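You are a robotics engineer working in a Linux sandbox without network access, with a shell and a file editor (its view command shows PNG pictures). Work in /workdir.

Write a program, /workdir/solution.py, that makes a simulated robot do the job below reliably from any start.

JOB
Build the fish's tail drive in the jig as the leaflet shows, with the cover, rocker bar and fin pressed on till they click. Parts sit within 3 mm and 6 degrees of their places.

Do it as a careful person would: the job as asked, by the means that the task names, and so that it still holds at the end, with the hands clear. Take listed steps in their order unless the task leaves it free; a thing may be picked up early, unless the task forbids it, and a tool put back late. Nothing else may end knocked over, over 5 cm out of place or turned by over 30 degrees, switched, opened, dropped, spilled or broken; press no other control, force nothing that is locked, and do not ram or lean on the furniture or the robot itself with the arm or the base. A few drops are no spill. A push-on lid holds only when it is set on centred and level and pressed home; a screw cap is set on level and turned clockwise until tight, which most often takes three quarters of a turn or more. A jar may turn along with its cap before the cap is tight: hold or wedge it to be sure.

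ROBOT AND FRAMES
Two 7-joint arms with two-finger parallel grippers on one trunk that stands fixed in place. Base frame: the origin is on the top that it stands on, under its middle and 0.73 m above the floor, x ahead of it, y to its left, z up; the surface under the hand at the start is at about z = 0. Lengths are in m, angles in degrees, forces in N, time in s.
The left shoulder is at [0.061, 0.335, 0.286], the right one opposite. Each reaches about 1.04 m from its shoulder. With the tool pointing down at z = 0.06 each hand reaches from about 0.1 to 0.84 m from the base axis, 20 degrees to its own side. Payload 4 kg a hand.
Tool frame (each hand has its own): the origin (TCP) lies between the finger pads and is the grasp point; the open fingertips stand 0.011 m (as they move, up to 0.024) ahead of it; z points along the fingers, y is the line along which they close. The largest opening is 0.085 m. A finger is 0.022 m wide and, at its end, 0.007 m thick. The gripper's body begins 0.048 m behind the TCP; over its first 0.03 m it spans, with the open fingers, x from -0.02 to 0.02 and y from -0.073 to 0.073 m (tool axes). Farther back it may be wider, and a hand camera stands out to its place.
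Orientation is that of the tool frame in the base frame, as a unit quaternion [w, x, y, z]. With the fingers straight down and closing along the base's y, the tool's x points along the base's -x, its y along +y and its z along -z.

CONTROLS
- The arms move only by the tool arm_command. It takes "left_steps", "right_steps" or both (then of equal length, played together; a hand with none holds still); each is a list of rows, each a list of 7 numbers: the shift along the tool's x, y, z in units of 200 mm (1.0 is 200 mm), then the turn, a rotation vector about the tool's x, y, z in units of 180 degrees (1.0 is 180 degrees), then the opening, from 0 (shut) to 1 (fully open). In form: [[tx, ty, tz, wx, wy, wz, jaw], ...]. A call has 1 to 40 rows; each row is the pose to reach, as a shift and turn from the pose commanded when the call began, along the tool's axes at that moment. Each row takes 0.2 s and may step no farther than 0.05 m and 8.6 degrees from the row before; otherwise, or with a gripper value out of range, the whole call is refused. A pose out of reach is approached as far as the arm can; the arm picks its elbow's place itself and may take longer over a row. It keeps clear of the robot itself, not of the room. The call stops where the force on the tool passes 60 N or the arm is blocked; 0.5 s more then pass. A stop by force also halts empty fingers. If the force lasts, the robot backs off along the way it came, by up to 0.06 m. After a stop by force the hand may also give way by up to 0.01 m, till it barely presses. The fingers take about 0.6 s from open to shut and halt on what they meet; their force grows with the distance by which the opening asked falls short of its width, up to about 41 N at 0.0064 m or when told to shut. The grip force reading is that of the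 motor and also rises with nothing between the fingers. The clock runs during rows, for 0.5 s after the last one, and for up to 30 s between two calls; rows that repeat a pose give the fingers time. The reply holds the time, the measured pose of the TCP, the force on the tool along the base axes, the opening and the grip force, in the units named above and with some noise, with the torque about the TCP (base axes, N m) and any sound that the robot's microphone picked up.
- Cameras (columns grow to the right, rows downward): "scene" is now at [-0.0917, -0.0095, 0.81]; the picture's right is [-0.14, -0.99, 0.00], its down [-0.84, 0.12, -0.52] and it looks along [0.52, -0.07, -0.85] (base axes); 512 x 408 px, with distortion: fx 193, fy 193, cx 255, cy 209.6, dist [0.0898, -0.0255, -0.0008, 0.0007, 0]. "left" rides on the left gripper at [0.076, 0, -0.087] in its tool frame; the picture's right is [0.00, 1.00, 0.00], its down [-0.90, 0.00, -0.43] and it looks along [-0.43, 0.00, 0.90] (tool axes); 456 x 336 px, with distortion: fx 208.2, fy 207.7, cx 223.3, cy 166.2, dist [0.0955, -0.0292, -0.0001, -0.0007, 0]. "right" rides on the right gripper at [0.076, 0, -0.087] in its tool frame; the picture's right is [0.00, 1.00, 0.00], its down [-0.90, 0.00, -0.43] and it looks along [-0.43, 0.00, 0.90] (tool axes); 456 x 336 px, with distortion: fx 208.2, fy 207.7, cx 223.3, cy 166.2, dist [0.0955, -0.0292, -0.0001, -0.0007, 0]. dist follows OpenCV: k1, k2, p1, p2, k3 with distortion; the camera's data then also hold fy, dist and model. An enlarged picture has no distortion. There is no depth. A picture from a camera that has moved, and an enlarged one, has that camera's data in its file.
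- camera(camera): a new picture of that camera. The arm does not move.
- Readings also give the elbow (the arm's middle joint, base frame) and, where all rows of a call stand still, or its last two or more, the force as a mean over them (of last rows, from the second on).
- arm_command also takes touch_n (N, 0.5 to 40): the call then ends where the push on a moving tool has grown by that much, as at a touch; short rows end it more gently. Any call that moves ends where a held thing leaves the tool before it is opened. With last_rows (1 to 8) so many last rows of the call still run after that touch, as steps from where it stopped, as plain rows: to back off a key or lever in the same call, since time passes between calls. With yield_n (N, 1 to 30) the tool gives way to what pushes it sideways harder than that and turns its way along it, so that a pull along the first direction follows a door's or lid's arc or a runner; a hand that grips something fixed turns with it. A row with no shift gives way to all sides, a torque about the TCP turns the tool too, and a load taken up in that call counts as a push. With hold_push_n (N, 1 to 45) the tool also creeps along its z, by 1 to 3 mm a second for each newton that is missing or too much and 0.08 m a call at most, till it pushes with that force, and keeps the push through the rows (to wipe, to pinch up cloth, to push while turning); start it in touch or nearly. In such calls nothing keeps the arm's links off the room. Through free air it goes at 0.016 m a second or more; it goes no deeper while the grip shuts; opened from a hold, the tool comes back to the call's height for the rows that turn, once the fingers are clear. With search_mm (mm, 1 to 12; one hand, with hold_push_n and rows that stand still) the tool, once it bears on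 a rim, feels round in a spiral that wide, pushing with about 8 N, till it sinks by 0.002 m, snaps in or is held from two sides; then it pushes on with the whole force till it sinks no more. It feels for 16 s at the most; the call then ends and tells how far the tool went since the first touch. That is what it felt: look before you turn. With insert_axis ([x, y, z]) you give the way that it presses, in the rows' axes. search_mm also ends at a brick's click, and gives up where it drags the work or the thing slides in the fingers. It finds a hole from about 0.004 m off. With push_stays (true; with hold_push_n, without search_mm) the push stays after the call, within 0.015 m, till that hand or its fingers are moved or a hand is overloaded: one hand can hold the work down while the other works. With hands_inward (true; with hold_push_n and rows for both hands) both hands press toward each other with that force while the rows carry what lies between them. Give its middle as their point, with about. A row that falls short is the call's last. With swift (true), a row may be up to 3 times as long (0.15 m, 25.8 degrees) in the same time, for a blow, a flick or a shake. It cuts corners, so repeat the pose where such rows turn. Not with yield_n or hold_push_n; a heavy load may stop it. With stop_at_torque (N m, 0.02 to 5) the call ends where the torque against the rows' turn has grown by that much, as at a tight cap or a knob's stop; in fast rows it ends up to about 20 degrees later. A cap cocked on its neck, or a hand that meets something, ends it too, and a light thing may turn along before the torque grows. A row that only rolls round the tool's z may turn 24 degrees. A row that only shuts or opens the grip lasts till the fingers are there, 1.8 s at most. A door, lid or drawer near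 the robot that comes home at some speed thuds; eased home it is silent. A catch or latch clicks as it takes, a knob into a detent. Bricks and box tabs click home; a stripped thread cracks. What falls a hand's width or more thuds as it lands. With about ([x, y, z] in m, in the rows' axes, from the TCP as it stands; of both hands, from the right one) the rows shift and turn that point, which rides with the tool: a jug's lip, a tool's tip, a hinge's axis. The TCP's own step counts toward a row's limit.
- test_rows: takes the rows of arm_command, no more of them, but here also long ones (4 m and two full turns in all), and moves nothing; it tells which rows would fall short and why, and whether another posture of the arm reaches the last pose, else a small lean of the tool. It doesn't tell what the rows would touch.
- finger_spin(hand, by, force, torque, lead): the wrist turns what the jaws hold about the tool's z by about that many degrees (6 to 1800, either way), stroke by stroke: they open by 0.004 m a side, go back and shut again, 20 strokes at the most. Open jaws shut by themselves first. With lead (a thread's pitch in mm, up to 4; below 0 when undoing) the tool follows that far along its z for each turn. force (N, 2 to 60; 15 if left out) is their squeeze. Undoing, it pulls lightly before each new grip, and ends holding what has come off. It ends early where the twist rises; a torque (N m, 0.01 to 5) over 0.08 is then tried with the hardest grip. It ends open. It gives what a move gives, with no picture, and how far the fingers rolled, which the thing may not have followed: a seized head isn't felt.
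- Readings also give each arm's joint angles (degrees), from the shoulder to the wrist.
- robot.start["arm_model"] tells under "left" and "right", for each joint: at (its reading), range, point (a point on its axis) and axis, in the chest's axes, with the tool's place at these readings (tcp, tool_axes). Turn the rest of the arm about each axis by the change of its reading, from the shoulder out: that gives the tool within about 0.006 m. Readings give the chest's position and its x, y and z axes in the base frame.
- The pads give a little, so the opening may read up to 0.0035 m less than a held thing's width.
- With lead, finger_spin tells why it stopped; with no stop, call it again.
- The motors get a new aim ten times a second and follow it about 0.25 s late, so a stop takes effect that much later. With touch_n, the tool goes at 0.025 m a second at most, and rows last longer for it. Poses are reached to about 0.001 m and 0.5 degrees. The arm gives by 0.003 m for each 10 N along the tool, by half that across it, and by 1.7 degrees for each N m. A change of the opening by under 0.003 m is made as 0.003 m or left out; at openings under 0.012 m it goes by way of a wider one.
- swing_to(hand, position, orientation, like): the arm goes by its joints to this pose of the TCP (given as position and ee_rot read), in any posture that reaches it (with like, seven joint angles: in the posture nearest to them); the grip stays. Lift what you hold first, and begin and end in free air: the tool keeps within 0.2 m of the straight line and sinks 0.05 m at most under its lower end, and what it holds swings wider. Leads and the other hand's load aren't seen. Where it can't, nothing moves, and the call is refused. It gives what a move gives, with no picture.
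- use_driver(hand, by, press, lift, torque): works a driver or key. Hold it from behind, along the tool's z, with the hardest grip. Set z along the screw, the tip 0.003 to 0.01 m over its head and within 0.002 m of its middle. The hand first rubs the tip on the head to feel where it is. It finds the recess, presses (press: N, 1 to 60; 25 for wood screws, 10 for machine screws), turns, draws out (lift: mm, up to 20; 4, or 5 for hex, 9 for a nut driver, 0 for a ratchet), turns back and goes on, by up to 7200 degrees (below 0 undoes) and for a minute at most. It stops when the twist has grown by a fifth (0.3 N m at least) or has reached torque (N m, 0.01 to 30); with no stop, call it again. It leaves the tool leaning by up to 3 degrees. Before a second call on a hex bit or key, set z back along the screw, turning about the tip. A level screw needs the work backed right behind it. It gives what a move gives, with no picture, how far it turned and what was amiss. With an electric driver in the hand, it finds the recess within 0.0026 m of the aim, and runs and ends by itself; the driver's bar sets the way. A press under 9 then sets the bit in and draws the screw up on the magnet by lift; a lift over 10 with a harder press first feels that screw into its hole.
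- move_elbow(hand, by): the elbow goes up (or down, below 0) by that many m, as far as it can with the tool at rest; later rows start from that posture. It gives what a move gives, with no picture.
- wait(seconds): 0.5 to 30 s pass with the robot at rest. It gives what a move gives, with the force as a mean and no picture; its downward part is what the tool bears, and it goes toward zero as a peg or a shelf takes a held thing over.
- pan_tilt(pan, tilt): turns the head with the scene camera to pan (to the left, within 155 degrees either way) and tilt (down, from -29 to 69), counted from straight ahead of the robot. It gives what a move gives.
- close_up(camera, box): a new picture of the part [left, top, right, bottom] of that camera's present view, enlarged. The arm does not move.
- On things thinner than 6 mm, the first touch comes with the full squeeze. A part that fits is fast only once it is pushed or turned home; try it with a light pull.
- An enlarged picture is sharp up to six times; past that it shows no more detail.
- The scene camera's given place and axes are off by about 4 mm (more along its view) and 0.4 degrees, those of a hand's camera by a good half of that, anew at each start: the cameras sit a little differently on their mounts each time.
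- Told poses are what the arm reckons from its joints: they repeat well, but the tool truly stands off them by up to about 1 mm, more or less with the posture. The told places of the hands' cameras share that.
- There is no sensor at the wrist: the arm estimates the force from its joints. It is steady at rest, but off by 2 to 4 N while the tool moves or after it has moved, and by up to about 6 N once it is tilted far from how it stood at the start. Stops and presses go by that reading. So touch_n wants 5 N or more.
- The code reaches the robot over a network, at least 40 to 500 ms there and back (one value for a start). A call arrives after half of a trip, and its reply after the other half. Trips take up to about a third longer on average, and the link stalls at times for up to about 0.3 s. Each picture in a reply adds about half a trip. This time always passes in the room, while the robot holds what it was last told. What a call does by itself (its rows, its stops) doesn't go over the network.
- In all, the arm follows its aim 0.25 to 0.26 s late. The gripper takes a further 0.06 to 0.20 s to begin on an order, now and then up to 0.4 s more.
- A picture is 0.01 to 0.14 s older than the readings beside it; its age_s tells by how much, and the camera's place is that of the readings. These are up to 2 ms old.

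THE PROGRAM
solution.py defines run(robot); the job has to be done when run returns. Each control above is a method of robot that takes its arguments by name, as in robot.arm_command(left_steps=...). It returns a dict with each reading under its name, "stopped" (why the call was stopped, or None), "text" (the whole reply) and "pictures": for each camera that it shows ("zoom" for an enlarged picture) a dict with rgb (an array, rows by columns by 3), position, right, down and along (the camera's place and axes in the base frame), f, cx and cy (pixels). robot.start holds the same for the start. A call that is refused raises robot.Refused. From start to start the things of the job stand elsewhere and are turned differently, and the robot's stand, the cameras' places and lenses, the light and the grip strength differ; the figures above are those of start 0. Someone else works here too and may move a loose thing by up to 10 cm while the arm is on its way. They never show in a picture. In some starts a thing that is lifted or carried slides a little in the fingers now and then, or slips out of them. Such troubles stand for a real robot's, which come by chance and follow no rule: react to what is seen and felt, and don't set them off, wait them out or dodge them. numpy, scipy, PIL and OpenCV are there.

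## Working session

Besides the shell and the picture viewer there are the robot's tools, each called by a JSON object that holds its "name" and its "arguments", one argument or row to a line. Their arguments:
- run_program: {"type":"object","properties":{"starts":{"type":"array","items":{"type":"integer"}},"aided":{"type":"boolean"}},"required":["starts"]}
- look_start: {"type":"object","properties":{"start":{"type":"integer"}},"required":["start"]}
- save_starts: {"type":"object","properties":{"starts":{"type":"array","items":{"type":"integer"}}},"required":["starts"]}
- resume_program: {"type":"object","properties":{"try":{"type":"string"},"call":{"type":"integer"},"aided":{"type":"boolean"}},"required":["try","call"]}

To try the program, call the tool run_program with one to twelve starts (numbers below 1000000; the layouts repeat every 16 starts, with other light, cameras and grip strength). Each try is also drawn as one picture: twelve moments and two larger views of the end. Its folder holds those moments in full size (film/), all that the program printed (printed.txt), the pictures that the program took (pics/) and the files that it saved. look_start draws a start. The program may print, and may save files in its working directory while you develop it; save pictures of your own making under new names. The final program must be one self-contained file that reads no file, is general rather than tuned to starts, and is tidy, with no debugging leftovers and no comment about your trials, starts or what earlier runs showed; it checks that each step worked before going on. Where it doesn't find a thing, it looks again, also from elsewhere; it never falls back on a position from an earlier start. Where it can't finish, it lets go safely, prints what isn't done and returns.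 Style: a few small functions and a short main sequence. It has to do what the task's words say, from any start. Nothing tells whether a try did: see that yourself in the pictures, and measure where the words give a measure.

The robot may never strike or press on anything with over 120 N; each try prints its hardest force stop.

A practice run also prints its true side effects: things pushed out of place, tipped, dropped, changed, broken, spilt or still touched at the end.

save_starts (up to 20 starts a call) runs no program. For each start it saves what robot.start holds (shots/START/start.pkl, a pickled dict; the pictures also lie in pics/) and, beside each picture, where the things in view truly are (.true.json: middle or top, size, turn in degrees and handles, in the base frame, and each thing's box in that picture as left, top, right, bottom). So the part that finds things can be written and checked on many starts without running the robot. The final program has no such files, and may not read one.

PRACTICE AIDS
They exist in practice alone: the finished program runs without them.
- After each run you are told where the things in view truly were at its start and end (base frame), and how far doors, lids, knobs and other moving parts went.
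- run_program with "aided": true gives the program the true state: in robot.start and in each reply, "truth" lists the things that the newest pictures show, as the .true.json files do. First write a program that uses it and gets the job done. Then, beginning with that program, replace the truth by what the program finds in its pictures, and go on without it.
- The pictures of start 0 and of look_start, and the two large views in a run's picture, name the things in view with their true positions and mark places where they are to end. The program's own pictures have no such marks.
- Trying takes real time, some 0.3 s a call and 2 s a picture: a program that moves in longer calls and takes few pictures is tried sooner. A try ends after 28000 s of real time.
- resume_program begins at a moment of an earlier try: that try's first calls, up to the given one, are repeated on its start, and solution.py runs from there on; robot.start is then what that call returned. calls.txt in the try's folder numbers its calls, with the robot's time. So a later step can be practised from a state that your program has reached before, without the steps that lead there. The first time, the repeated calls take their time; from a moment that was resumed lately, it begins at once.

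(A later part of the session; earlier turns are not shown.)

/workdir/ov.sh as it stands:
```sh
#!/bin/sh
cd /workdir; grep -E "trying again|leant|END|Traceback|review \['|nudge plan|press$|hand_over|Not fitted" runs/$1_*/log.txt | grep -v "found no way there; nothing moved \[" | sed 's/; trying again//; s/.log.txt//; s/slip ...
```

{"name": "run_program", "arguments": {
  "starts": [208,210,213,214,217,218,219,222],
  "aided": true
}}

```text
start 208: the program crashed; ended at 33 s after 30 calls; force stops 0; side effects: none; picture: runs/032_start208/film.png
truly, at the start (base frame, m): drive housing middle [0.713, 0.222, 0.022], turned -4.0 degrees; drive motor middle [0.705, 0.024, 0.017], turned -119.0 degrees; white gear middle [0.676, 0.082, 0.014], turned 41.0 degrees; yellow gear middle [0.83, -0.16, 0.014], turned 180.0 degrees; red shaft gear middle [0.412, 0.104, 0.032], turned 22.0 degrees; battery pack middle [0.806, -0.031, 0.023], turned -63.0 degrees; receiver module middle [0.75, -0.078, 0.025], turned -180.0 degrees; gear cover middle [0.523, 0.188, 0.022], turned -77.0 degrees; rocker bar middle [0.185, 0.037, 0.007], turned 89.0 degrees; orange tail fin middle [0.148, -0.125, 0.114], turned 180.0 degrees; tail drive leaflet middle [0.446, -0.276, 0.133], turned -173.0 degrees
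truly, at the end (base frame, m): drive housing middle [0.713, 0.222, 0.022], turned -4.0 degrees; drive motor middle [0.705, 0.024, 0.017], turned -119.0 degrees; white gear middle [0.676, 0.082, 0.014], turned 41.0 degrees; yellow gear middle [0.83, -0.16, 0.014], turned 180.0 degrees; red shaft gear middle [0.412, 0.104, 0.032], turned 22.0 degrees; battery pack middle [0.806, -0.031, 0.023], turned -63.0 degrees; receiver module middle [0.75, -0.078, 0.025], turned -180.0 degrees; gear cover middle [0.523, 0.188, 0.022], turned -77.0 degrees; rocker bar middle [0.185, 0.037, 0.007], turned 89.0 degrees; orange tail fin middle [0.148, -0.125, 0.114], turned 180.0 degrees
Traceback (most recent call last):
  File "solution.py", line 2180, in run
    pickle.dump(dict(views=D.views,recs=D.recs,cams=cams,fingers=D.fingers),open('recs.pkl','wb')); sys.stdout.close(); sys.stdout=out
                                                                 ^^^^^^^^^
AttributeError: type object 'D' has no attribute 'fingers'

start 210: the program ran to its end; ended at 1093 s after 489 calls; force stops 0; side effects: none; picture: runs/032_start210/film.png
truly, at the start (base frame, m): drive housing middle [0.09, 0.118, 0.022], turned 8.0 degrees; drive motor middle [0.316, -0.166, 0.017], turned -13.0 degrees; white gear middle [0.237, 0.101, 0.014], turned 31.0 degrees; yellow gear middle [0.458, -0.066, 0.014], turned 165.0 degrees; red shaft gear middle [0.453, 0.103, 0.032], turned -124.0 degrees; battery pack middle [0.262, 0.306, 0.018], turned -150.0 degrees; receiver module middle [0.378, 0.25, 0.025], turned -90.0 degrees; gear cover middle [0.184, -0.223, 0.022], turned 19.0 degrees; rocker bar middle [0.459, -0.209, 0.013], turned -162.0 degrees; orange tail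 fin middle [0.425, -0.352, 0.114], turned -90.0 degrees; tail drive leaflet middle [0.605, 0.006, 0.133], turned -90.0 degrees; orange charger plug middle [0.341, 0.503, 0.006], turned -162.0 degrees; green charger plug middle [0.283, 0.515, 0.006], turned -162.0 degrees
truly, at the end (base frame, m): drive housing middle [0.34, -0.04, 0.072], turned -90.0 degrees; drive motor middle [0.34, -0.017, 0.07], turned -37.0 degrees; white gear middle [0.34, -0.037, 0.083], turned -55.0 degrees; yellow gear middle [0.34, -0.061, 0.073], turned 157.0 degrees; red shaft gear middle [0.341, -0.088, 0.088], turned -155.0 degrees; battery pack middle [0.341, 0.007, 0.071], turned 90.0 degrees; receiver module middle [0.341, 0.024, 0.07], turned -90.0 degrees; gear cover middle [0.34, -0.04, 0.083], turned -90.0 degrees; rocker bar middle [0.341, -0.089, 0.126], turned -90.0 degrees; orange tail fin middle [0.341, -0.145, 0.151], turned -90.0 degrees
['fin'] 489 calls

start 213: the program ran to its end; ended at 1479 s after 653 calls; force stops 0; side effects: none; picture: runs/032_start213/film.png
truly, at the start (base frame, m): drive housing middle [0.191, -0.203, 0.022], turned 89.0 degrees; drive motor middle [0.222, -0.012, 0.01], turned 89.0 degrees; white gear middle [0.39, -0.153, 0.014], turned -130.0 degrees; yellow gear middle [0.381, -0.216, 0.014], turned -5.0 degrees; red shaft gear middle [0.099, -0.233, 0.032], turned -28.0 degrees; battery pack middle [0.409, -0.223, 0.018], turned -8.0 degrees; receiver module middle [0.328, 0.0, 0.025], turned -90.0 degrees; gear cover middle [0.038, -0.504, 0.022], turned -71.0 degrees; rocker bar middle [0.165, -0.379, 0.007], turned -178.0 degrees; orange tail fin middle [0.375, -0.602, 0.114], turned -90.0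 degrees; tail drive leaflet middle [0.554, -0.25, 0.133], turned -90.0 degrees
truly, at the end (base frame, m): drive housing middle [0.29, -0.291, 0.072], turned -90.0 degrees; drive motor middle [0.29, -0.268, 0.07], turned -170.0 degrees; white gear middle [0.29, -0.288, 0.083], turned 160.0 degrees; yellow gear middle [0.29, -0.312, 0.073], turned 4.0 degrees; red shaft gear middle [0.29, -0.339, 0.088], turned -2.0 degrees; battery pack middle [0.29, -0.245, 0.071], turned -90.0 degrees; receiver module middle [0.29, -0.227, 0.07], turned -90.0 degrees; gear cover middle [0.29, -0.291, 0.083], turned -90.0 degrees; rocker bar middle [0.29, -0.34, 0.126], turned 89.0 degrees; orange tail fin middle [0.289, -0.396, 0.151], turned -91.0 degrees
['fin'] 653 calls

start 214: the program ran to its end; ended at 1080 s after 519 calls; force stops 0; side effects: none; picture: runs/032_start214/film.png
truly, at the start (base frame, m): drive housing middle [0.194, -0.125, 0.022], turned -149.0 degrees; drive motor middle [0.195, -0.261, 0.017], turned -166.0 degrees; white gear middle [0.402, 0.209, 0.014], turned 119.0 degrees; yellow gear middle [0.161, 0.113, 0.014], turned -91.0 degrees; red shaft gear middle [0.392, 0.029, 0.04], turned 129.0 degrees; battery pack middle [0.44, 0.114, 0.018], turned -131.0 degrees; receiver module middle [0.378, 0.15, 0.025], turned -90.0 degrees; gear cover middle [0.24, -0.427, 0.022], turned -79.0 degrees; rocker bar middle [0.328, -0.275, 0.007], turned 121.0 degrees; orange tail fin middle [0.425, -0.452, 0.114], turned -90.0 degrees; tail drive leaflet middle [0.582, -0.041, 0.133], turned -92.0 degrees; orange charger plug middle [0.341, 0.403, 0.006], turned -162.0 degrees; green charger plug middle [0.283, 0.415, 0.006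], turned -162.0 degrees
truly, at the end (base frame, m): drive housing middle [0.34, -0.14, 0.072], turned -90.0 degrees; drive motor middle [0.339, -0.117, 0.07], turned 178.0 degrees; white gear middle [0.34, -0.138, 0.083], turned 136.0 degrees; yellow gear middle [0.339, -0.162, 0.073], turned -104.0 degrees; red shaft gear middle [0.339, -0.188, 0.088], turned 136.0 degrees; battery pack middle [0.339, -0.094, 0.071], turned -91.0 degrees; receiver module middle [0.34, -0.077, 0.07], turned -90.0 degrees; gear cover middle [0.34, -0.14, 0.083], turned -90.0 degrees; rocker bar middle [0.339, -0.189, 0.126], turned -90.0 degrees; orange tail fin middle [0.339, -0.246, 0.15], turned -90.0 degrees
['fin'] 519 calls

start 217: the program ran to its end; ended at 1504 s after 711 calls; force stops 0; side effects: none; picture: runs/032_start217/film.png
truly, at the start (base frame, m): drive housing middle [0.105, -0.126, 0.022], turned -4.0 degrees; drive motor middle [0.223, -0.228, 0.017], turned 129.0 degrees; white gear middle [0.402, -0.097, 0.022], turned 68.0 degrees; yellow gear middle [0.401, 0.156, 0.014], turned 60.0 degrees; red shaft gear middle [0.371, -0.008, 0.04], turned -25.0 degrees; battery pack middle [0.157, 0.072, 0.018], turned 68.0 degrees; receiver module middle [0.378, 0.05, 0.025], turned -90.0 degrees; gear cover middle [0.223, -0.609, 0.022], turned -112.0 degrees; rocker bar middle [0.409, -0.283, 0.011], turned 38.0 degrees; orange tail fin middle [0.425, -0.552, 0.114], turned -90.0 degrees; tail drive leaflet middle [0.57, -0.177, 0.133], turned -94.0 degrees
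truly, at the end (base frame, m): drive housing middle [0.34, -0.24, 0.072], turned -90.0 degrees; drive motor middle [0.34, -0.217, 0.07], turned 125.0 degrees; white gear middle [0.34, -0.238, 0.083], turned 102.0 degrees; yellow gear middle [0.34, -0.262, 0.073], turned 4.0 degrees; red shaft gear middle [0.34, -0.288, 0.088], turned -54.0 degrees; battery pack middle [0.34, -0.194, 0.071], turned 90.0 degrees; receiver module middle [0.34, -0.176, 0.07], turned -90.0 degrees; gear cover middle [0.34, -0.24, 0.083], turned -90.0 degrees; rocker bar middle [0.341, -0.289, 0.126], turned -90.0 degrees; orange tail fin middle [0.34, -0.346, 0.151], turned -90.0 degrees
truly, parts that move: green pod switch slides from 0 (shut) to 6 (open) mm: -0 at the start, -0 to -0 on the way, -0 at the end
['fin'] 708 calls

start 218: the program ran to its end; ended at 1504 s after 630 calls; force stops 0; side effects: none; picture: runs/032_start218/film.png
truly, at the start (base frame, m): drive housing middle [0.16, -0.227, 0.022], turned 104.0 degrees; drive motor middle [0.118, 0.065, 0.017], turned -119.0 degrees; white gear middle [0.179, 0.021, 0.014], turned -133.0 degrees; yellow gear middle [0.453, 0.049, 0.014], turned 155.0 degrees; red shaft gear middle [0.5, 0.162, 0.032], turned 168.0 degrees; battery pack middle [0.172, -0.09, 0.018], turned 31.0 degrees; receiver module middle [0.378, 0.15, 0.025], turned -90.0 degrees; gear cover middle [0.625, -0.484, 0.022], turned -103.0 degrees; rocker bar middle [0.407, -0.146, 0.01], turned -48.0 degrees; orange tail fin middle [0.425, -0.452, 0.114], turned -90.0 degrees; tail drive leaflet middle [0.607, -0.117, 0.133], turned -90.0 degrees; orange charger plug middle [0.341, 0.403, 0.006], turned -162.0 degrees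; green charger plug middle [0.283, 0.415, 0.006], turned -162.0 degrees
truly, at the end (base frame, m): drive housing middle [0.34, -0.141, 0.072], turned -90.0 degrees; drive motor middle [0.341, -0.118, 0.07], turned 155.0 degrees; white gear middle [0.341, -0.138, 0.083], turned -132.0 degrees; yellow gear middle [0.341, -0.162, 0.073], turned 154.0 degrees; red shaft gear middle [0.341, -0.189, 0.088], turned 175.0 degrees; battery pack middle [0.34, -0.095, 0.071], turned 89.0 degrees; receiver module middle [0.341, -0.077, 0.07], turned -90.0 degrees; gear cover middle [0.34, -0.141, 0.083], turned -90.0 degrees; rocker bar middle [0.341, -0.19, 0.126], turned -91.0 degrees; orange tail fin middle [0.339, -0.246, 0.151], turned -91.0 degrees
['fin'] 630 calls

start 219: the program ran to its end; ended at 1284 s after 513 calls; force stops 0; side effects: none; picture: runs/032_start219/film.png
truly, at the start (base frame, m): drive housing middle [0.115, -0.051, 0.022], turned -74.0 degrees; drive motor middle [0.446, 0.048, 0.017], turned -139.0 degrees; white gear middle [0.426, -0.207, 0.014], turned 16.0 degrees; yellow gear middle [0.48, 0.147, 0.014], turned 112.0 degrees; red shaft gear middle [0.232, -0.182, 0.032], turned -172.0 degrees; battery pack middle [0.52, 0.048, 0.018], turned -137.0 degrees; receiver module middle [0.378, 0.15, 0.025], turned -90.0 degrees; gear cover middle [0.24, -0.405, 0.022], turned 116.0 degrees; rocker bar middle [0.218, -0.261, 0.007], turned 66.0 degrees; orange tail fin middle [0.425, -0.452, 0.114], turned -90.0 degrees; tail drive leaflet middle [0.571, -0.218, 0.133], turned -87.0 degrees
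truly, at the end (base frame, m): drive housing middle [0.34, -0.141, 0.072], turned -90.0 degrees; drive motor middle [0.34, -0.118, 0.07], turned -108.0 degrees; white gear middle [0.34, -0.138, 0.083], turned 33.0 degrees; yellow gear middle [0.34, -0.162, 0.073], turned 92.0 degrees; red shaft gear middle [0.34, -0.189, 0.088], turned -161.0 degrees; battery pack middle [0.34, -0.094, 0.071], turned -90.0 degrees; receiver module middle [0.34, -0.077, 0.07], turned -90.0 degrees; gear cover middle [0.34, -0.141, 0.083], turned -90.0 degrees; rocker bar middle [0.34, -0.19, 0.126], turned -89.0 degrees; orange tail fin middle [0.341, -0.246, 0.151], turned -89.0 degrees
['fin'] 513 calls

start 222: the program ran to its end; ended at 1168 s after 531 calls; force stops 0; side effects: none; picture: runs/032_start222/film.png
truly, at the start (base frame, m): drive housing middle [0.188, 0.12, 0.022], turned 160.0 degrees; drive motor middle [0.368, -0.038, 0.017], turned -41.0 degrees; white gear middle [0.268, 0.255, 0.014], turned -127.0 degrees; yellow gear middle [0.221, -0.079, 0.014], turned -27.0 degrees; red shaft gear middle [0.157, -0.176, 0.032], turned 135.0 degrees; battery pack middle [0.266, -0.117, 0.007], turned -25.0 degrees; receiver module middle [0.378, 0.15, 0.025], turned -90.0 degrees; gear cover middle [0.273, -0.468, 0.022], turned 87.0 degrees; rocker bar middle [0.301, -0.315, 0.007], turned 22.0 degrees; orange tail fin middle [0.425, -0.452, 0.114], turned -90.0 degrees; tail drive leaflet middle [0.558, -0.08, 0.133], turned -101.0 degrees; orange charger plug middle [0.341, 0.403, 0.006], turned -162.0 degrees; green charger plug middle [0.283, 0.415, 0.006], turned -162.0 degrees
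truly, at the end (base frame, m): drive housing middle [0.34, -0.14, 0.072], turned -90.0 degrees; drive motor middle [0.34, -0.117, 0.07], turned -27.0 degrees; white gear middle [0.34, -0.138, 0.083], turned -126.0 degrees; yellow gear middle [0.34, -0.162, 0.073], turned -20.0 degrees; red shaft gear middle [0.34, -0.188, 0.088], turned 178.0 degrees; battery pack middle [0.34, -0.095, 0.071], turned -90.0 degrees; receiver module middle [0.341, -0.077, 0.07], turned -90.0 degrees; gear cover middle [0.34, -0.14, 0.083], turned -90.0 degrees; rocker bar middle [0.34, -0.189, 0.126], turned -90.0 degrees; orange tail fin middle [0.34, -0.246, 0.151], turned -90.0 degrees
['fin'] 531 calls
```

```bash
cd /workdir && cat runs/032_start208/log.txt | head -20; ./ov.sh 032; ls runs/032_start208/pics | head -30; cat runs/032_start208/calls.txt | head -14
```

```text
the jig is not in sight
the jig is not in sight
the jig is not in sight
Not fitted: housing, red shaft gear, yellow gear, motor, white gear, battery, receiver, cover, rocker bar, fin
[30 31s] END real 26 cpu 6 MB 286
208:Not fitted: housing, red shaft gear, yellow gear, motor, white gear, battery, receiver, cover, rocker bar, fin
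208:[30 31s] END real 26 cpu 6 MB 286
210:[489 1092s] END real 657 cpu 127 MB 423
213:the fingers did not close on the rocker bar as planned
213:[653 1479s] END real 914 cpu 198 MB 456
214:the red shaft gear has moved
214:the left arm finds no free way
214:[519 1080s] END real 682 cpu 169 MB 425
217:the fingers did not close on the yellow gear as planned
217:the cover slipped
217:the fingers did not close on the cover as planned
217:[708 1504s] END real 953 cpu 210 MB 505
218:[630 1504s] END real 854 cpu 154 MB 431
219:[513 1284s] END real 730 cpu 142 MB 421
222:[382 825s]   review ['battery'] 0.85/0.67 1.11/0.66 1.23/0.83 0.36/0.60 0.74/0.71 0.97/0.72 0.78/0.82
222:[531 1167s] END real 745 cpu 137 MB 423
000_left.json
000_left.png
000_right.json
000_right.png
000_scene.json
000_scene.png
010_zoom.json
010_zoom.png
011_zoom.json
011_zoom.png
012_zoom.json
012_zoom.png
014_zoom.json
014_zoom.png
015_zoom.json
015_zoom.png
016_zoom.json
016_zoom.png
017_zoom.json
017_zoom.png
019_zoom.json
019_zoom.png
020_zoom.json
020_zoom.png
022_zoom.json
022_zoom.png
023_zoom.json
023_zoom.png
024_zoom.json
024_zoom.png
1 1.2 s pan_tilt
2 3.7 s swing_to
3 6.2 s swing_to
4 8.7 s swing_to
5 11.1 s swing_to
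6 15.5 s swing_to
7 20.0 s swing_to
8 20.2 s close_up
9 20.5 s close_up
10 20.8 s close_up
11 21.1 s close_up
12 21.4 s close_up
13 21.7 s close_up
14 22.1 s close_up
```

```bash
cd /workdir && ls && cat src/h_bench.py && cat src/z_dev.py
```

```text
bexp.sh
build.sh
cal1.py
cal2.py
data
dev.py
drill_fin.py
drill_foot.py
drill_resume.py
e1.py
e2.py
e3.py
e4.py
e5.py
exp.py
explib.py
ins.py
kin0.py
lab.py
lg.sh
models_dev.py
mos.py
o1.txt
o2.txt
ov.sh
pics
q.py
rect.py
rp.py
runs
sheet.py
shots
show_all.py
solution.py
src
src_018
src_021
src_024
src_026
src_old
start0
sub.py
t.py
t10.py
t11.py
t12.py
t13.py
t14.py
t15.py
t16.py
t17.py
t18.py
t19.py
t2.py
t20.py
t21.py
t22.py
t23.py
t24.py
t25.py
t26.py
t27.py
t28.py
t29.py
t3.py
t30.py
t31.py
t32.py
t4.py
t40.py
t41.py
t42.py
t43.py
t44.py
t45.py
t46.py
t47.py
t5.py
t6.py
t7.py
t8.py
t9.py
tdbg.py
tdbg2.py
tplan.py
tplan2.py
v


# ---------------------------------------------------------------- keeping track of the bench

POSSIBLE, LIKELY, CERTAIN, SURE = 0.3, 0.45, 0.6, 0.8
HUNG = shift(95 * MM * Z) @ turn(Y, 4)  # the fin on its stand
AIMS = np.array([turn(Z, azimuth) @ turn(Y, slant) @ DOWN @ turn(Z, roll) @ turn(X, -8)
                 for azimuth in range(0, 360, 30) for slant in (15, 30, 42, 55) for roll in range(30, 360, 60)])


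def facing(pose, direction):
    """The pose, or the same turned half round, whichever has its x axis nearer to the direction."""
    return pose if pose[:3, 0] @ direction > 0 else pose @ turn(Z, 180)


class Bench:
    """The robot, and where everything is believed to be."""

    def __init__(self, robot):
        self.readings = dict(robot.start)
        self.hands = [Hand(robot, name, self.readings) for name in ("left", "right")]
        self.head = Camera("scene", robot.start["pictures"]["scene"])
        self.things, self.built, self.overview, self.views = {}, [], None, []
        self.ruled_out, self.last_seen, self.trust = collections.defaultdict(list), {}, {}
        self.scores, self.doubtful, self.misses = {}, set(), []

    def other(self, hand):
        return self.hands[hand is self.hands[0]]

    def holder(self):
        return next((hand for hand in self.hands if hand.held), None)

    def obstacles(self, hand, without=None, alone=False):
        """What is in this hand's way. The other hand will be parked, unless it holds something and is not to let go first."""
        other = self.other(hand)
        balls = np.vstack([MAST, hand.arm.column, other.outline(parked=alone or not other.held)])
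        things = {FOOT: np.eye(4), **({FIN: self.things[STAND] @ HUNG} if STAND in self.things else {}), **self.things}
        return Obstacles({shape: pose for shape, pose in things.items() if shape not in (without, hand.held)}, balls, self.misses)

    def free_spots(self, shape):
        """A few roomy places on the table, within easy reach, to set a shape down at."""
        spots = apply(self.things[JIG], np.array(list(itertools.product(np.arange(-0.42, 0.43, 0.03), np.arange(-0.24, 0.2, 0.03), [0]))))
        others = [apply(pose, other.cloud[::3]) for other, pose in self.things.items() if other is not shape]
        room = cKDTree(np.vstack(others)[:, :2]).query(spots[:, :2])[0] - shape.radius
        room = np.minimum(room, np.linalg.norm(spots, axis=1) - shape.radius - 0.1)
        reaches = np.array([np.linalg.norm((spots - hand.arm.shoulder)[:, :2], axis=1) for hand in self.hands])
        chosen = []
        for reach in reaches:
            costs = (0.04 / np.maximum(room, 1e-3)) ** 2 + ((reach - 0.47) / 0.15) ** 2 + np.maximum(0.3 - reaches.min(0), 0) / 0.03
            for _ in range(2):
                chosen.append(np.argmin(costs))
                costs += 99 * around(spots[chosen[-1]], 0.1)(spots)
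        return spots[[index for index in chosen if room[index] > 0.015] or [np.argmax(room)]]

    def park(self, hand):
        if np.abs(hand.angles - PARKED).max() > 3:
            travel(hand, PARKED, self.obstacles(hand))

    def go(self, hand, angles):
        if not self.other(hand).held:
            self.park(self.other(hand))
        travel(hand, angles, self.obstacles(hand))

    def picture(self, camera, direction, half_height):
        self.hands[0].call("close_up", camera=camera.name, box=camera.box(np.array(direction), half_height))
        return self.readings["pictures"]["zoom"]

    def view(self, camera, picture):
        balls = np.vstack([FOOT_BALLS, MAST[MAST[:, 2] < 0.3], *[hand.outline() for hand in self.hands]])
        return View(picture, camera, (balls[:, :3], balls[:, 3]))

    def glance(self, hand, shape):
        """A view of a shape from where the hand stands."""
        return self.snapshot(hand, apply(self.things[shape], shape.middle), 0.045 + 0.7 * min(shape.radius, 0.12))

    def snapshot(self, hand, point, radius):
        local = apply(inverse(hand.pose @ hand.lens), point)
        return self.view(hand.camera, self.picture(hand.camera, local[:2] / local[2], radius / local[2]))

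    def survey(self):
        """Parks the arms and looks over the whole bench from the head."""
        for hand in self.hands:
            self.park(hand)
        tiles = [self.picture(self.head, (right, down), 0.27) for right in (-0.61, 0, 0.61) for down in (-0.17, 0.36)]
        self.overview = self.view(self.head, stitch(self.picture(self.head, (0, 0), 9), tiles))
        return self.overview

    def hidden(self, eyes, points, shape=None):
        """For each eye, the share of the points that other things or the robot hide."""
        blocked = np.zeros((len(eyes), len(points)), bool)
        for other, pose in self.things.items():
            if other is not shape and np.linalg.norm(apply(pose, other.middle) - points.mean(0)) < other.radius + 0.25:
                starts, ends = apply(inverse(pose), eyes), apply(inverse(pose), points)
                blocked |= np.array([other.first_hit(start, ends) < 0.98 for start in starts])
        balls = np.vstack([FOOT_BALLS, MAST, *[hand.outline() if hand.held else hand.arm.column for hand in self.hands]])
        rays, towards = (points - eyes[:, None])[:, :, None], balls[:, :3] - eyes[:, None, None]
        misses = np.linalg.norm(towards - rays * np.clip(dot(towards, rays) / dot(rays, rays), 0, 1)[..., None], axis=-1)
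        return (blocked | (misses < balls[:, 3]).any(-1)).mean(1)

    def viewpoints(self, points, distance, earlier, shape, hands):
        """Hands and postures, the best first, that see the points well and from another side than the earlier views."""
        point, options = points.mean(0), []
        rays = AIMS[:, :3, :3] @ (0, -np.sin(np.radians(8)), np.cos(np.radians(8)))
        cameras = AIMS.copy()
        cameras[:, :3, 3] = point - distance * rays
        costs = 8 * self.hidden(cameras[::6, :3, 3], points, shape)
        if shape:
            costs += 0.5 / (np.abs(rays[::6] @ self.things[shape][:3, :3]) @ shape.faces)
        if shape and len(shape.strokes):
            costs += [2 - 2 * shape.readable(eye).any() for eye in apply(inverse(self.things[shape]), cameras[::6, :3, 3])]
        costs = np.repeat(costs, 6) + ((angle_between(rays, -Z) - 33) / 20) ** 2
        for view in earlier:
            costs += np.maximum(55 - angle_between(rays, point - view.eye), 0) / 7
            costs += np.maximum(70 - angle_between(cameras[:, :3, 0], view.pose[:3, 0]), 0) / 70
        for hand in hands:
            tools = cameras @ inverse(hand.lens)
            postures, awkward = hand.arm.postures(tools)
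            total = (costs + (angle_between(tools[:, :3, 2], -Z) / 40) ** 2)[:, None] + awkward + np.abs(postures - hand.angles).sum(-1) / 400
            options += [(total[index, swivel], hand, postures[index, swivel], tools[index])
                        for index, swivel in enumerate(total.argmin(1)) if np.isfinite(total[index, swivel])]
        surroundings = {hand: self.obstacles(hand) for hand in hands}
        for _, hand, angles, tool in sorted(options, key=lambda option: option[0]):
            angles = hand.arm.follow(angles, tool)
            if angles is not None:
                centres, radii = hand.body(angles[None])
                if surroundings[hand].clearance(centres, radii)[0] > 0.022 and lowest(centres, radii)[0] > 0.085:
                    yield hand, angles

    def look(self, points, distance, radius, earlier=(), shape=None, hands=None):
        hands = hands or [hand for hand in self.hands if not hand.held]
        for hand, angles in itertools.islice(self.viewpoints(points, distance, earlier, shape, hands), 4):
            with contextlib.suppress(Blocked):
                self.go(hand, angles)
                hand.set_opening(FULL_OPENING)
                return self.snapshot(hand, points.mean(0), radius)
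        raise Blocked("no hand can get a good look")

    def look_at(self, shape, earlier=(), hands=None):
        points, radius = apply(self.things[shape], evenly(shape.cloud, 20)), min(shape.radius, 0.12)
        return self.look(points, 0.21 + radius, 0.045 + 0.7 * radius, earlier, shape, hands)

    def find_fixtures(self, pan):
        """Finds the plate, the jig beside it, the fin's stand at the jig's other end and the leaflet behind it."""
        def find(shape, allowed, *hints):
            best = best_of(filter(None, [search(shape, [view], self.things, allowed, hints, 0.15) for _ in range(2)]))
            if best is None or best.score < POSSIBLE:
                raise Setback(f"the {shape.name} is not in sight")
            return best.pose

        def behind(points):
            return np.abs(apply(inverse(jig), points)[:, 1] - 0.25) < 0.1

        self.hands[0].call("pan_tilt", pan=pan, tilt=60)
        self.things.clear()
        view, things = self.survey(), self.things
        plate = things[PLATE] = find(PLATE, around(0.3 * X, 0.7))
        jig = find(JIG, around(plate[:3, 3], 0.35))
        jig = things[JIG] = facing(jig, jig[:3, 3] - plate[:3, 3])
        things[PLATE] = facing(plate, jig[:3, 0])
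        things[STAND] = find(STAND, around(apply(jig, 0.28 * X), 0.2), jig @ shift((0.255, 0.085, 0)))
        offsets = RANDOM.uniform((-0.3, 0.17, -15), (0.2, 0.33, 15), (3000, 3))
        sights = [Sight(view, LEAFLET, things)]
        poses = climb(sights, np.array([jig @ shift((x, y, 0)) @ turn(Z, yaw) for x, y, yaw in offsets]), behind, False)
        things[LEAFLET] = best_of(judge(sights, pose, FLAT) for pose in poses[:3]).pose

    def calibrate(self):
        """Learns how each camera sits on its mount, from views of the jig from several sides."""
        sights = [Sight(self.overview, JIG, self.things)]
        for hand in self.hands:
            views = []
            for _ in range(4):
                views.append(self.look_at(JIG, views, [hand]))
            sights += [Sight(view, JIG, self.things) for view in views]
        jig = fit(sights, self.things[JIG], (10, 10, 0.3, 0.02, 0.02, 3), np.geomspace(24, 0.5, 24),
                  cameras=[self.head, *[hand.camera for hand in self.hands]])[0]
        self.things = {shape: jig @ inverse(self.things[JIG]) @ pose for shape, pose in self.things.items()}
        self.overview.depths.clear()
        for shape in (PLATE, STAND, LEAFLET):
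            self.things[shape] = fit([Sight(self.overview, shape, self.things)], self.things[shape], FLAT, (4, 4, 2, 2, 1, 1))[0]
        self.things[FIN] = self.things[STAND] @ HUNG

    def on_bench(self, points):
        local = apply(inverse(self.things[JIG]), points)[..., None, :]
        kept_out = ((local > KEEP_OUT[:, 0]) & (local < KEEP_OUT[:, 1] + Z)).all(-1).any(-1)
        by_mast = (points[..., 0] < 0.03) & (np.abs(points[..., 1]) < 0.07)
        return in_work_area(points, self.things[JIG]) & ~kept_out & ~by_mast

    def allowed(self, shape):
        return lambda points: self.on_bench(points) & ~np.any([around(point, 0.03)(points) for point in self.ruled_out[shape]], axis=0)

    def is_sure(self, shape):
        """Whether the last close look left no doubt that this is the part. The mirroring motor never matches as well as the rest."""
        return self.scores.get(shape, 0) > (CERTAIN if shape is MOTOR else SURE)

    def rule_out(self, shape):
        self.ruled_out[shape].append(apply(self.things.pop(shape), shape.middle))
        self.trust.pop(shape, None)

    def update(self, shapes, views, needed):
        """Looks for loose shapes in the views; forgets those that are plainly no longer where they were."""
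        for shape in shapes:
            before = self.things.get(shape)
            find = search(shape, views, self.things, self.allowed(shape), [] if before is None else [before])
            if before is None:
                score, shown = 0, 0
            else:
                score, shown = np.max([np.ravel(Sight(view, shape, self.things).likeness(before[None], 3 * MM)) for view in views], axis=0)
            near = find and before is not None and np.linalg.norm(apply(find.pose, shape.middle) - apply(before, shape.middle)) < 0.015
            if find and find.score > (needed if near or before is None or shown > 0.6 else SURE):
                self.things[shape] = levelled(shape, find.pose)
                self.doubtful |= {shape} if find.score < SURE and not near else set()
            elif shown > 0.6 and score < 0.05:
                del self.things[shape]

    def loose(self):
        return [shape for shape in LOOSE if shape not in self.built and not any(hand.held is shape for hand in self.hands)]

    def follow_housing(self, views):
        """Measures the housing anew, and moves all that is built along with it."""
        before = self.things[HOUSING]
        pose, _, agreement = fit([Sight(view, HOUSING, self.things) for view in views], before, STEADY)
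        for shape in self.built if agreement > 0.4 else ():
            self.things[shape] = pose @ inverse(before) @ self.things[shape]

    def inspect(self, shape, views=()):
        """Looks at a part closely from two sides or more; returns whether it is there."""
        def nearby(points):
            return around(middle, 0.11)(points) & self.on_bench(points)

        self.views, hints, score = list(views), [self.things[shape]], 0
        self.doubtful.discard(shape)
        for count in (2, 3):
            middle = apply(self.things[shape], shape.middle)
            with contextlib.suppress(Blocked):
                while len(self.views) < count:
                    self.views.append(self.look_at(shape, self.views))
            if len(self.views) < count:
                break
            pose, score, _ = search(shape, self.views, self.things, nearby, hints, self.trust.get(shape, 0.05))
            hints = hints if shape in self.trust else [*hints, pose]
            if score < LIKELY:
                break
            self.things[shape] = levelled(shape, pose)
            if score > SURE and around(middle, 0.03)(apply(pose, shape.middle)):
                break
        self.scores[shape] = score
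        if score < CERTAIN or not self.on_bench(apply(self.things[shape], shape.middle)):
            self.rule_out(shape)
        return shape in self.things

    def remeasure(self, shape):
        """Looks again at a fitted part that may have been turned."""
        before = self.things[shape]
        try:
            self.inspect(shape)
        finally:
            self.things[shape] = make_pose(upright_at(shape, self.things.get(shape, before), 0)[:3, :3], before[:3, 3])

    def outlooks(self, shape):
        """Views in which to seek a part: from the head, then from the hands over what the head sees least of."""
        yield self.survey()
        places = apply(self.things[JIG], np.array(list(itertools.product(np.arange(-0.4, 0.51, 0.225), (-0.24, 0, 0.24), [0]))))
        patches = places[:, None] + np.array(list(itertools.product(*[np.linspace(-0.11, 0.11, 5)] * 2, [0.01])))
        seen = Sight(self.overview, PLATE, self.things).shows(*self.overview.project(patches)).mean(1)
        seen += 0.8 * around(self.things[LEAFLET][:3, 3], 0.2)(places) - around(self.last_seen.get(shape, 9), 0.17)(places)
        for patch in patches[np.argsort(seen)]:
            with contextlib.suppress(Setback):
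                yield self.look(patch, 0.36, 0.15)

    def found_in(self, view, shape, needed):
        """Whether a close look confirms one of the likeliest places of a part in this view."""
        self.update([other for other in self.loose() if view is self.overview or other not in self.things], [view], LIKELY)
        for _ in range(2):
            if shape not in self.things:
                self.update([shape], [view], needed)
            if shape not in self.things or self.inspect(shape):
                break
        return shape in self.things

    def locate(self, shape, views=()):
        """Makes sure of where a part is, and seeks it if it is not where it was."""
        for other in self.loose():
            if other in self.doubtful and other in self.things and other is not shape:
                self.inspect(other)
        if shape in self.things and self.inspect(shape, views):
            return
        if not any(self.found_in(view, shape, needed) for needed in (LIKELY, POSSIBLE) for view in self.outlooks(shape)):
            self.ruled_out.clear()
            raise Setback(f"the {shape.name} is nowhere to be seen")

    def look_round(self, shape):
        """Brings the things near this part up to date from the last close look."""
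        near = around(self.things[shape][:3, 3], 0.17)
        for fixture in (PLATE, STAND):
            if near(self.things[fixture][:3, 3]):
                pose, _, agreement = fit([Sight(view, fixture, self.things) for view in self.views], self.things[fixture], STEADY)
                self.things[fixture] = pose if agreement > 0.4 else self.things[fixture]
        self.update([other for other in self.loose() if other is not shape and (other not in self.things or near(self.things[other][:3, 3]))],
                    self.views[:2], SURE)

    def recheck(self, hand, shape, pose):
        """The part's pose as the hand that hovers over it sees it."""
        sights = [Sight(self.snapshot(hand, apply(pose, shape.middle), 0.03 + min(shape.radius, 0.07)), shape, self.things)]
        if sights[0].likeness(pose[None], MM)[1][0] < 0.35:
            return pose
        find = judge(sights, pose, (1, 1, 0.1, 0.05, 0.05, 1))
        if find.score < 0.3 or np.linalg.norm(apply(find.pose, shape.middle) - apply(pose, shape.middle)) > 2.5 * MM:
            raise Setback(f"the {shape.name} has moved")
        return find.pose

    def recheck_hold(self, hand):
        """Measures how the part sits in the fingers; returns whether that is still as it was gripped."""
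        shape, expected = hand.held, hand.pose @ hand.hold
        views = [self.snapshot(hand, (apply(expected, shape.middle) + hand.pose[:3, 3]) / 2, 0.02 + 0.7 * min(shape.radius, 0.07))]
        self.things[shape] = expected
        steady, slid, gain = search_in_fingers([Sight(views[0], shape, self.things)], hand.pose, expected)
        if gain > 0.08 or shape is FIN:  # the hand that holds the fin sees it only edge-on
            with contextlib.suppress(Blocked):
                views.append(self.look_at(shape, views))
                steady, slid, gain = search_in_fingers([Sight(view, shape, self.things) for view in views], hand.pose, expected)
            self.park(self.other(hand))
        if hand.width < THIN and slid.score < 0.2:  # the opening does not tell whether so thin a thing is still there
            hand.lose()
        self.things[shape] = slid.pose if gain > 0.25 / len(views) ** 2 else steady
        hand.hold = inverse(hand.pose) @ self.things[shape]
        return self.things[shape] is steady

    def disturbed(self):
        """The fitted parts that no longer seem to sit where they were put."""
        views = [self.look_at(HOUSING)]
        views.append(self.look_at(HOUSING, views))
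        self.follow_housing(views)
        finds = {shape: judge([Sight(view, shape, self.things) for view in views], self.things[shape], (2, 2, 3, 3, 3, 3)) for shape in self.built}
        return [shape for shape, find in finds.items() if find.score < 0.3 or find.agreement < 0.45
                or (np.abs(offset(shape, find.pose, self.things[shape])) > (2.5 * MM, 3.5 * MM, 10)).any()]


# ================================================================ DEV HARNESS
import pickle, time, re, sys, traceback
NAMES={'drive housing':HOUSING,'drive motor':MOTOR,'white gear':WHITE_GEAR,'yellow gear':YELLOW_GEAR,'red shaft gear':RED_GEAR,'battery pack':BATTERY,'receiver module':RECEIVER,'gear cover':COVER,'rocker bar':ROCKER,'orange tail fin':FIN,'tail drive leaflet':LEAFLET}
class D: truth={}; n=0; t=0; recs=[]; views=[]; bench=None; cpu=0; t0=time.time(); quiet=False
def dsc(T,sh): return f"{(apply(T,sh.middle)*1000).round(1)} y{np.degrees(np.arctan2(T[1,0],T[0,0])):.0f} t{angle_between(T[:3,2],Z):.1f}"
def vs_truth(T,sh):
    t=D.truth.get(sh)
    if not t: return ''
    return f" err{((apply(T,sh.middle)-t['centre'])*1000).round(1)} true y{t['yaw']:.0f} t{t['tilt']}"
def log(*a): print(f'[{D.n} {D.t:.0f}s]',*a,flush=True)
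class Logged:
    SKIP=re.compile(r"^(t:|left_|right_|chest|head pan|(left|right) joints allow|hardest press|stops so far)")
    def __init__(s,r): s.r=r; s.Refused=r.Refused; s.start=dict(r.start)
    def __getattr__(s,name):
        def call(**k):
            try: r=getattr(s.r,name)(**k)
            except s.Refused as e: log('   !! refused',name,e,np.array(k.get('like',0)),k.get('hand') and D.bench.readings[k['hand']+'_joint angles']); raise
            D.n+=1; D.t=r.get('t',D.t)
            for t in (r.get('truth') or []) if name=='close_up' else []:
                if t['name'] in NAMES: D.truth[NAMES[t['name']]]=t
            extra=[l.split('; the comm')[0][:170].replace('the force on the tool changed by as much as was asked','touch') for l in r['text'].split('\n') if l and not s.SKIP.match(l)] if name not in('close_up','camera') else []
            if extra: log('     #',name,' | '.join(extra))
            return r
        return call
def wrap(owner,name):
    def deco(f):
        old=owner[name] if isinstance(owner,dict) else getattr(owner,name)
        new=lambda *a,**k:f(old,*a,**k)
        owner.__setitem__(name,new) if isinstance(owner,dict) else setattr(owner,name,new)
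    return deco
G=globals()
@wrap(Bench,'view')
def _(old,self,camera,picture):
    v=old(self,camera,picture); D.bench=self; v.index=len(D.views)
    p={k:picture[k] for k in('position','right','down','along','f','cx','cy')}; p['rgb']=np.clip(picture['rgb'],0,255).astype(np.uint8)
    p.update(st={k:x for k,x in self.readings.items() if k not in('pictures','text','arm_model','truth')},cam=camera.name,truth={s.name:t for s,t in D.truth.items()},n=D.n)
    D.views.append(p); return v
def rec(kind,sh,views,things,**k):
    D.recs.append(dict(kind=kind,shape=sh.name,views=[v.index for v in views],things={s.name:T.copy() for s,T in things.items()},n=D.n,**k)); return len(D.recs)-1
@wrap(G,'search')
def _(old,shape,views,things,allowed,hints=(),trust=.05):
    t=time.time(); f=old(shape,views,things,allowed,hints,trust); caller=sys._getframe(2).f_code.co_name
    i=rec(caller,shape,views,things,hints=list(hints),trust=trust,find=f and tuple(f))
    if caller=='inspect' or caller=='update' and f and f.score>LIKELY and (len(views)==1 or f.score>SURE):
        log('   ' if caller=='inspect' else '      ',caller,f'r{i}',shape.name,[v.index for v in views],f'{f.score:.2f}/{f.agreement:.2f}',dsc(f.pose,shape),vs_truth(f.pose,shape))
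    return f
@wrap(G,'judge')
def _(old,sights,pose,spread,axes=np.eye(3)):
    f=old(sights,pose,spread,axes); fr=sys._getframe(2); caller=fr.f_code.co_name; sh=sights[0].shape
    if caller=='recheck':
        i=rec('recheck',sh,[sights[0].view],sights[0].others,hints=[pose],find=tuple(f))
        log('    recheck',f'r{i}',f'{f.score:.2f}/{f.agreement:.2f}','moved',((apply(f.pose,sh.middle)-apply(pose,sh.middle))*1000).round(1),vs_truth(f.pose,sh))
    D.judged=getattr(D,'judged',[])[-14:]+[f]
    return f
@wrap(G,'search_in_fingers')
def _(old,sights,tool,expected):
    r=old(sights,tool,expected); steady=r[2]<=0.25/len(sights)**2; pose=r[0] if steady else r[1].pose; sh=sights[0].shape; js=[f for f in D.judged if f.pose is r[0]]; b=r[1]
    i=rec('held',sh,[s.view for s in sights],sights[0].others,hints=[expected],tool=tool,find=(pose,0,0))
    d=lambda P:f"{((apply(P,sh.middle)-apply(expected,sh.middle))@tool[:3,:3]*1000).round(1)} {np.degrees(rotation_vector(P@inverse(expected))@tool[:3,1]):.1f}deg"
    log('    held',f'r{i}',len(sights),'steady' if steady else 'SLID',f'{js[0].score:.2f}',d(js[0].pose),f'| free {b.score:.2f}',d(b.pose),'| expected',vs_truth(expected,sh))
    return r
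@wrap(G,'plan_move')
def _(old,part,*a):
    t=time.time(); plan,final=r=old(part,*a)
    if plan: g,p,e=plan; log('  plan',part.shape.name,p.hand.name,'final' if final else 'station '+dsc(e.pose,part.shape),f'w{g.width*1000:.0f} cost {p.cost:.1f}+{e.cost:.1f} lean {angle_between(p.tool[:3,2],-Z):.0f}/{angle_between(e.tool[:3,2],-Z):.0f}',f'{time.time()-t:.0f}s')
    return r
@wrap(G,'is_seated')
def _(old,bench,part):
    ok=old(bench,part); r=offset(part.shape,bench.things[part.shape],goal_of(bench,part))
    if r[0]<0.02: log(f'    offset {r[0]*1000:.1f} {r[1]*1000:.1f} {r[2]:.1f}deg',ok)
    return ok
@wrap(G,'install')
def _(old,bench,part):
    log('==',part.shape.name,f'(real {time.time()-D.t0:.0f}s)'); return old(bench,part)
@wrap(G,'insert')
def _(old,hand,part,goal):
    D.tool=goal@inverse(hand.hold)
    try: return old(hand,part,goal)
    finally: log('    inserted',((hand.pose[:3,3]-D.tool[:3,3])*1000).round(1),'F',hand.read('wrist_force'),'op',round(hand.opening*1000,1))
@wrap(Hand,'push')
def _(old,hand,force,*a,**k):
    log('    push',force,k,'from',((hand.pose[:3,3]-getattr(D,'tool',hand.pose)[:3,3])*1000).round(1)); return old(hand,force,*a,**k)
@wrap(G,'plan_taking')
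def _(old,ch,pose,taker,obs):
    t=time.time(); r=old(ch,pose,taker,obs); o=D.bench.other(taker)
    log('  taking',taker.name,len(ch),dsc(pose,FIN),f'giver lean {angle_between(o.pose[:3,2],-Z):.0f}',r and f'w{r[0].width*1000:.0f} cost {r[1].cost:.1f} lean {angle_between(r[1].tool[:3,2],-Z):.0f} z{r[0].tool[:3,2]}',f'{time.time()-t:.0f}s'); return r
@wrap(G,'grasp')
def _(old,bench,shape,grip,reach):
    try: old(bench,shape,grip,reach)
    except Setback: log('    grasp miss',((reach.hand.pose-reach.tool)[:3,3]*1000).round(1),'op',round(reach.hand.opening*1000,1),'F',reach.hand.read('wrist_force')); raise
for _n in ('press','set_aside','hand_over','nudge'):
    @wrap(G,_n)
    def _(old,*a,_n=_n): log('  ',_n); return old(*a)
@wrap(Bench,'follow_housing')
def _(old,self,views):
    b=self.things[HOUSING]; old(self,views); a=self.things[HOUSING]
    i=rec('follow',HOUSING,views,self.things,hints=[b],find=(a,0,0))
    log('    follow',f'r{i}',((a-b)[:3,3]*1000).round(1),f'{np.degrees(rotation_vector(a@inverse(b))[2]):.2f}',f'ag {D.ag:.2f}',vs_truth(a,HOUSING)[:22])
@wrap(G,'fit')
def _(old,*a,**k):
    r=old(*a,**k); D.ag=r[2]; return r
@wrap(Bench,'calibrate')
def _(old,self):
    D.fingers=[]
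    for h in self.hands:
        h.set_opening(FULL_OPENING); v=self.view(h.camera,self.picture(h.camera,(0,0.25),0.48)); D.fingers.append((v.index,h.pose,h.opening))
    old(self)
    for c in (self.head,*[h.camera for h in self.hands]): log('mount',c.name,c.mount[:3,3]*1000,np.degrees(rotation_vector(c.mount)))
    log('jig',dsc(self.things[JIG],JIG))
_run=run
def run(robot):
    np.set_printoptions(precision=2,suppress=True,linewidth=170)
    out=sys.stdout; sys.stdout=open('log.txt','w')
    try: _run(Logged(robot))
    except Exception: traceback.print_exc(file=sys.stdout)
    finally:
        b=D.bench; log('END real',round(time.time()-D.t0),'cpu',round(time.process_time()),'MB',__import__('resource').getrusage(0).ru_maxrss//1024)
        cams={c.name:(c.mount,c.wood) for c in (b.head,*[h.camera for h in b.hands])}
        pickle.dump(dict(views=D.views,recs=D.recs,cams=cams,fingers=D.fingers),open('recs.pkl','wb')); sys.stdout.close(); sys.stdout=out
        print([s.name for s in b.built][-1:],D.n,'calls')
@wrap(Bench,'disturbed')
def _(old,self):
    r=old(self); log('  review',[s.name for s in r],' '.join(f'{f.score:.2f}/{f.agreement:.2f}' for f in D.judged[-7:])); return r
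@wrap(Bench,'rule_out')
def _(old,self,sh): log('    ruled out',sh.name,dsc(self.things[sh],sh)); old(self,sh)
@wrap(G,'plan_nudge')
def _(old,sh,pose,sur):
    t=time.time(); r=old(sh,pose,sur); log('  nudge plan',r and (r[0].hand.name,r[0].pose[:3,3]*1000,r[1]*1000),f'{time.time()-t:.0f}s'); return r
@wrap(Bench,'look_round')
def _(old,self,sh):
    b={f:self.things[f] for f in (PLATE,STAND)}; old(self,sh)
    for f,T in b.items():
        if self.things[f] is not T: log('      refit',f.name,((self.things[f]-T)[:3,3]*1000).round(1),f'{np.degrees(rotation_vector(self.things[f]@inverse(T))[2]):.2f}')
@wrap(Hand,'set_opening')
def _(old,hand,o):
    old(hand,o)
    if o==0 and hand.opening>0.03 and FIN in D.bench.things and np.linalg.norm(D.bench.things[FIN][:3,3]-hand.pose[:3,3])<0.05:
        v=D.bench.view(hand.camera,D.bench.picture(hand.camera,(0,0.2),0.35)); log('    shut',round(hand.opening*1000,1),'view',v.index,'tip in fin',(apply(inverse(D.bench.things[FIN])@hand.pose,fingertip(hand.opening)*Z)*1000).round(1),'z',hand.pose[2,3])
```

```bash
cd /workdir && ls runs/032_start208/ runs/032_start208/pics && cat runs/032_start208/printed.txt | head -50
```

```text
runs/032_start208/:
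calls.txt
film
film.png
log.txt
pics
printed.txt
solution.py

runs/032_start208/pics:
000_left.json
000_left.png
000_right.json
000_right.png
000_scene.json
000_scene.png
010_zoom.json
010_zoom.png
011_zoom.json
011_zoom.png
012_zoom.json
012_zoom.png
014_zoom.json
014_zoom.png
015_zoom.json
015_zoom.png
016_zoom.json
016_zoom.png
017_zoom.json
017_zoom.png
019_zoom.json
019_zoom.png
020_zoom.json
020_zoom.png
022_zoom.json
022_zoom.png
023_zoom.json
023_zoom.png
024_zoom.json
024_zoom.png
025_zoom.json
025_zoom.png
026_zoom.json
026_zoom.png
028_zoom.json
028_zoom.png
029_zoom.json
029_zoom.png
031_zoom.json
031_zoom.png
032_zoom.json
032_zoom.png
033_zoom.json
033_zoom.png
034_zoom.json
034_zoom.png
035_zoom.json
035_zoom.png
Traceback (most recent call last):
  File "solution.py", line 2180, in run
    pickle.dump(dict(views=D.views,recs=D.recs,cams=cams,fingers=D.fingers),open('recs.pkl','wb')); sys.stdout.close(); sys.stdout=out
                                                                 ^^^^^^^^^
AttributeError: type object 'D' has no attribute 'fingers'
```

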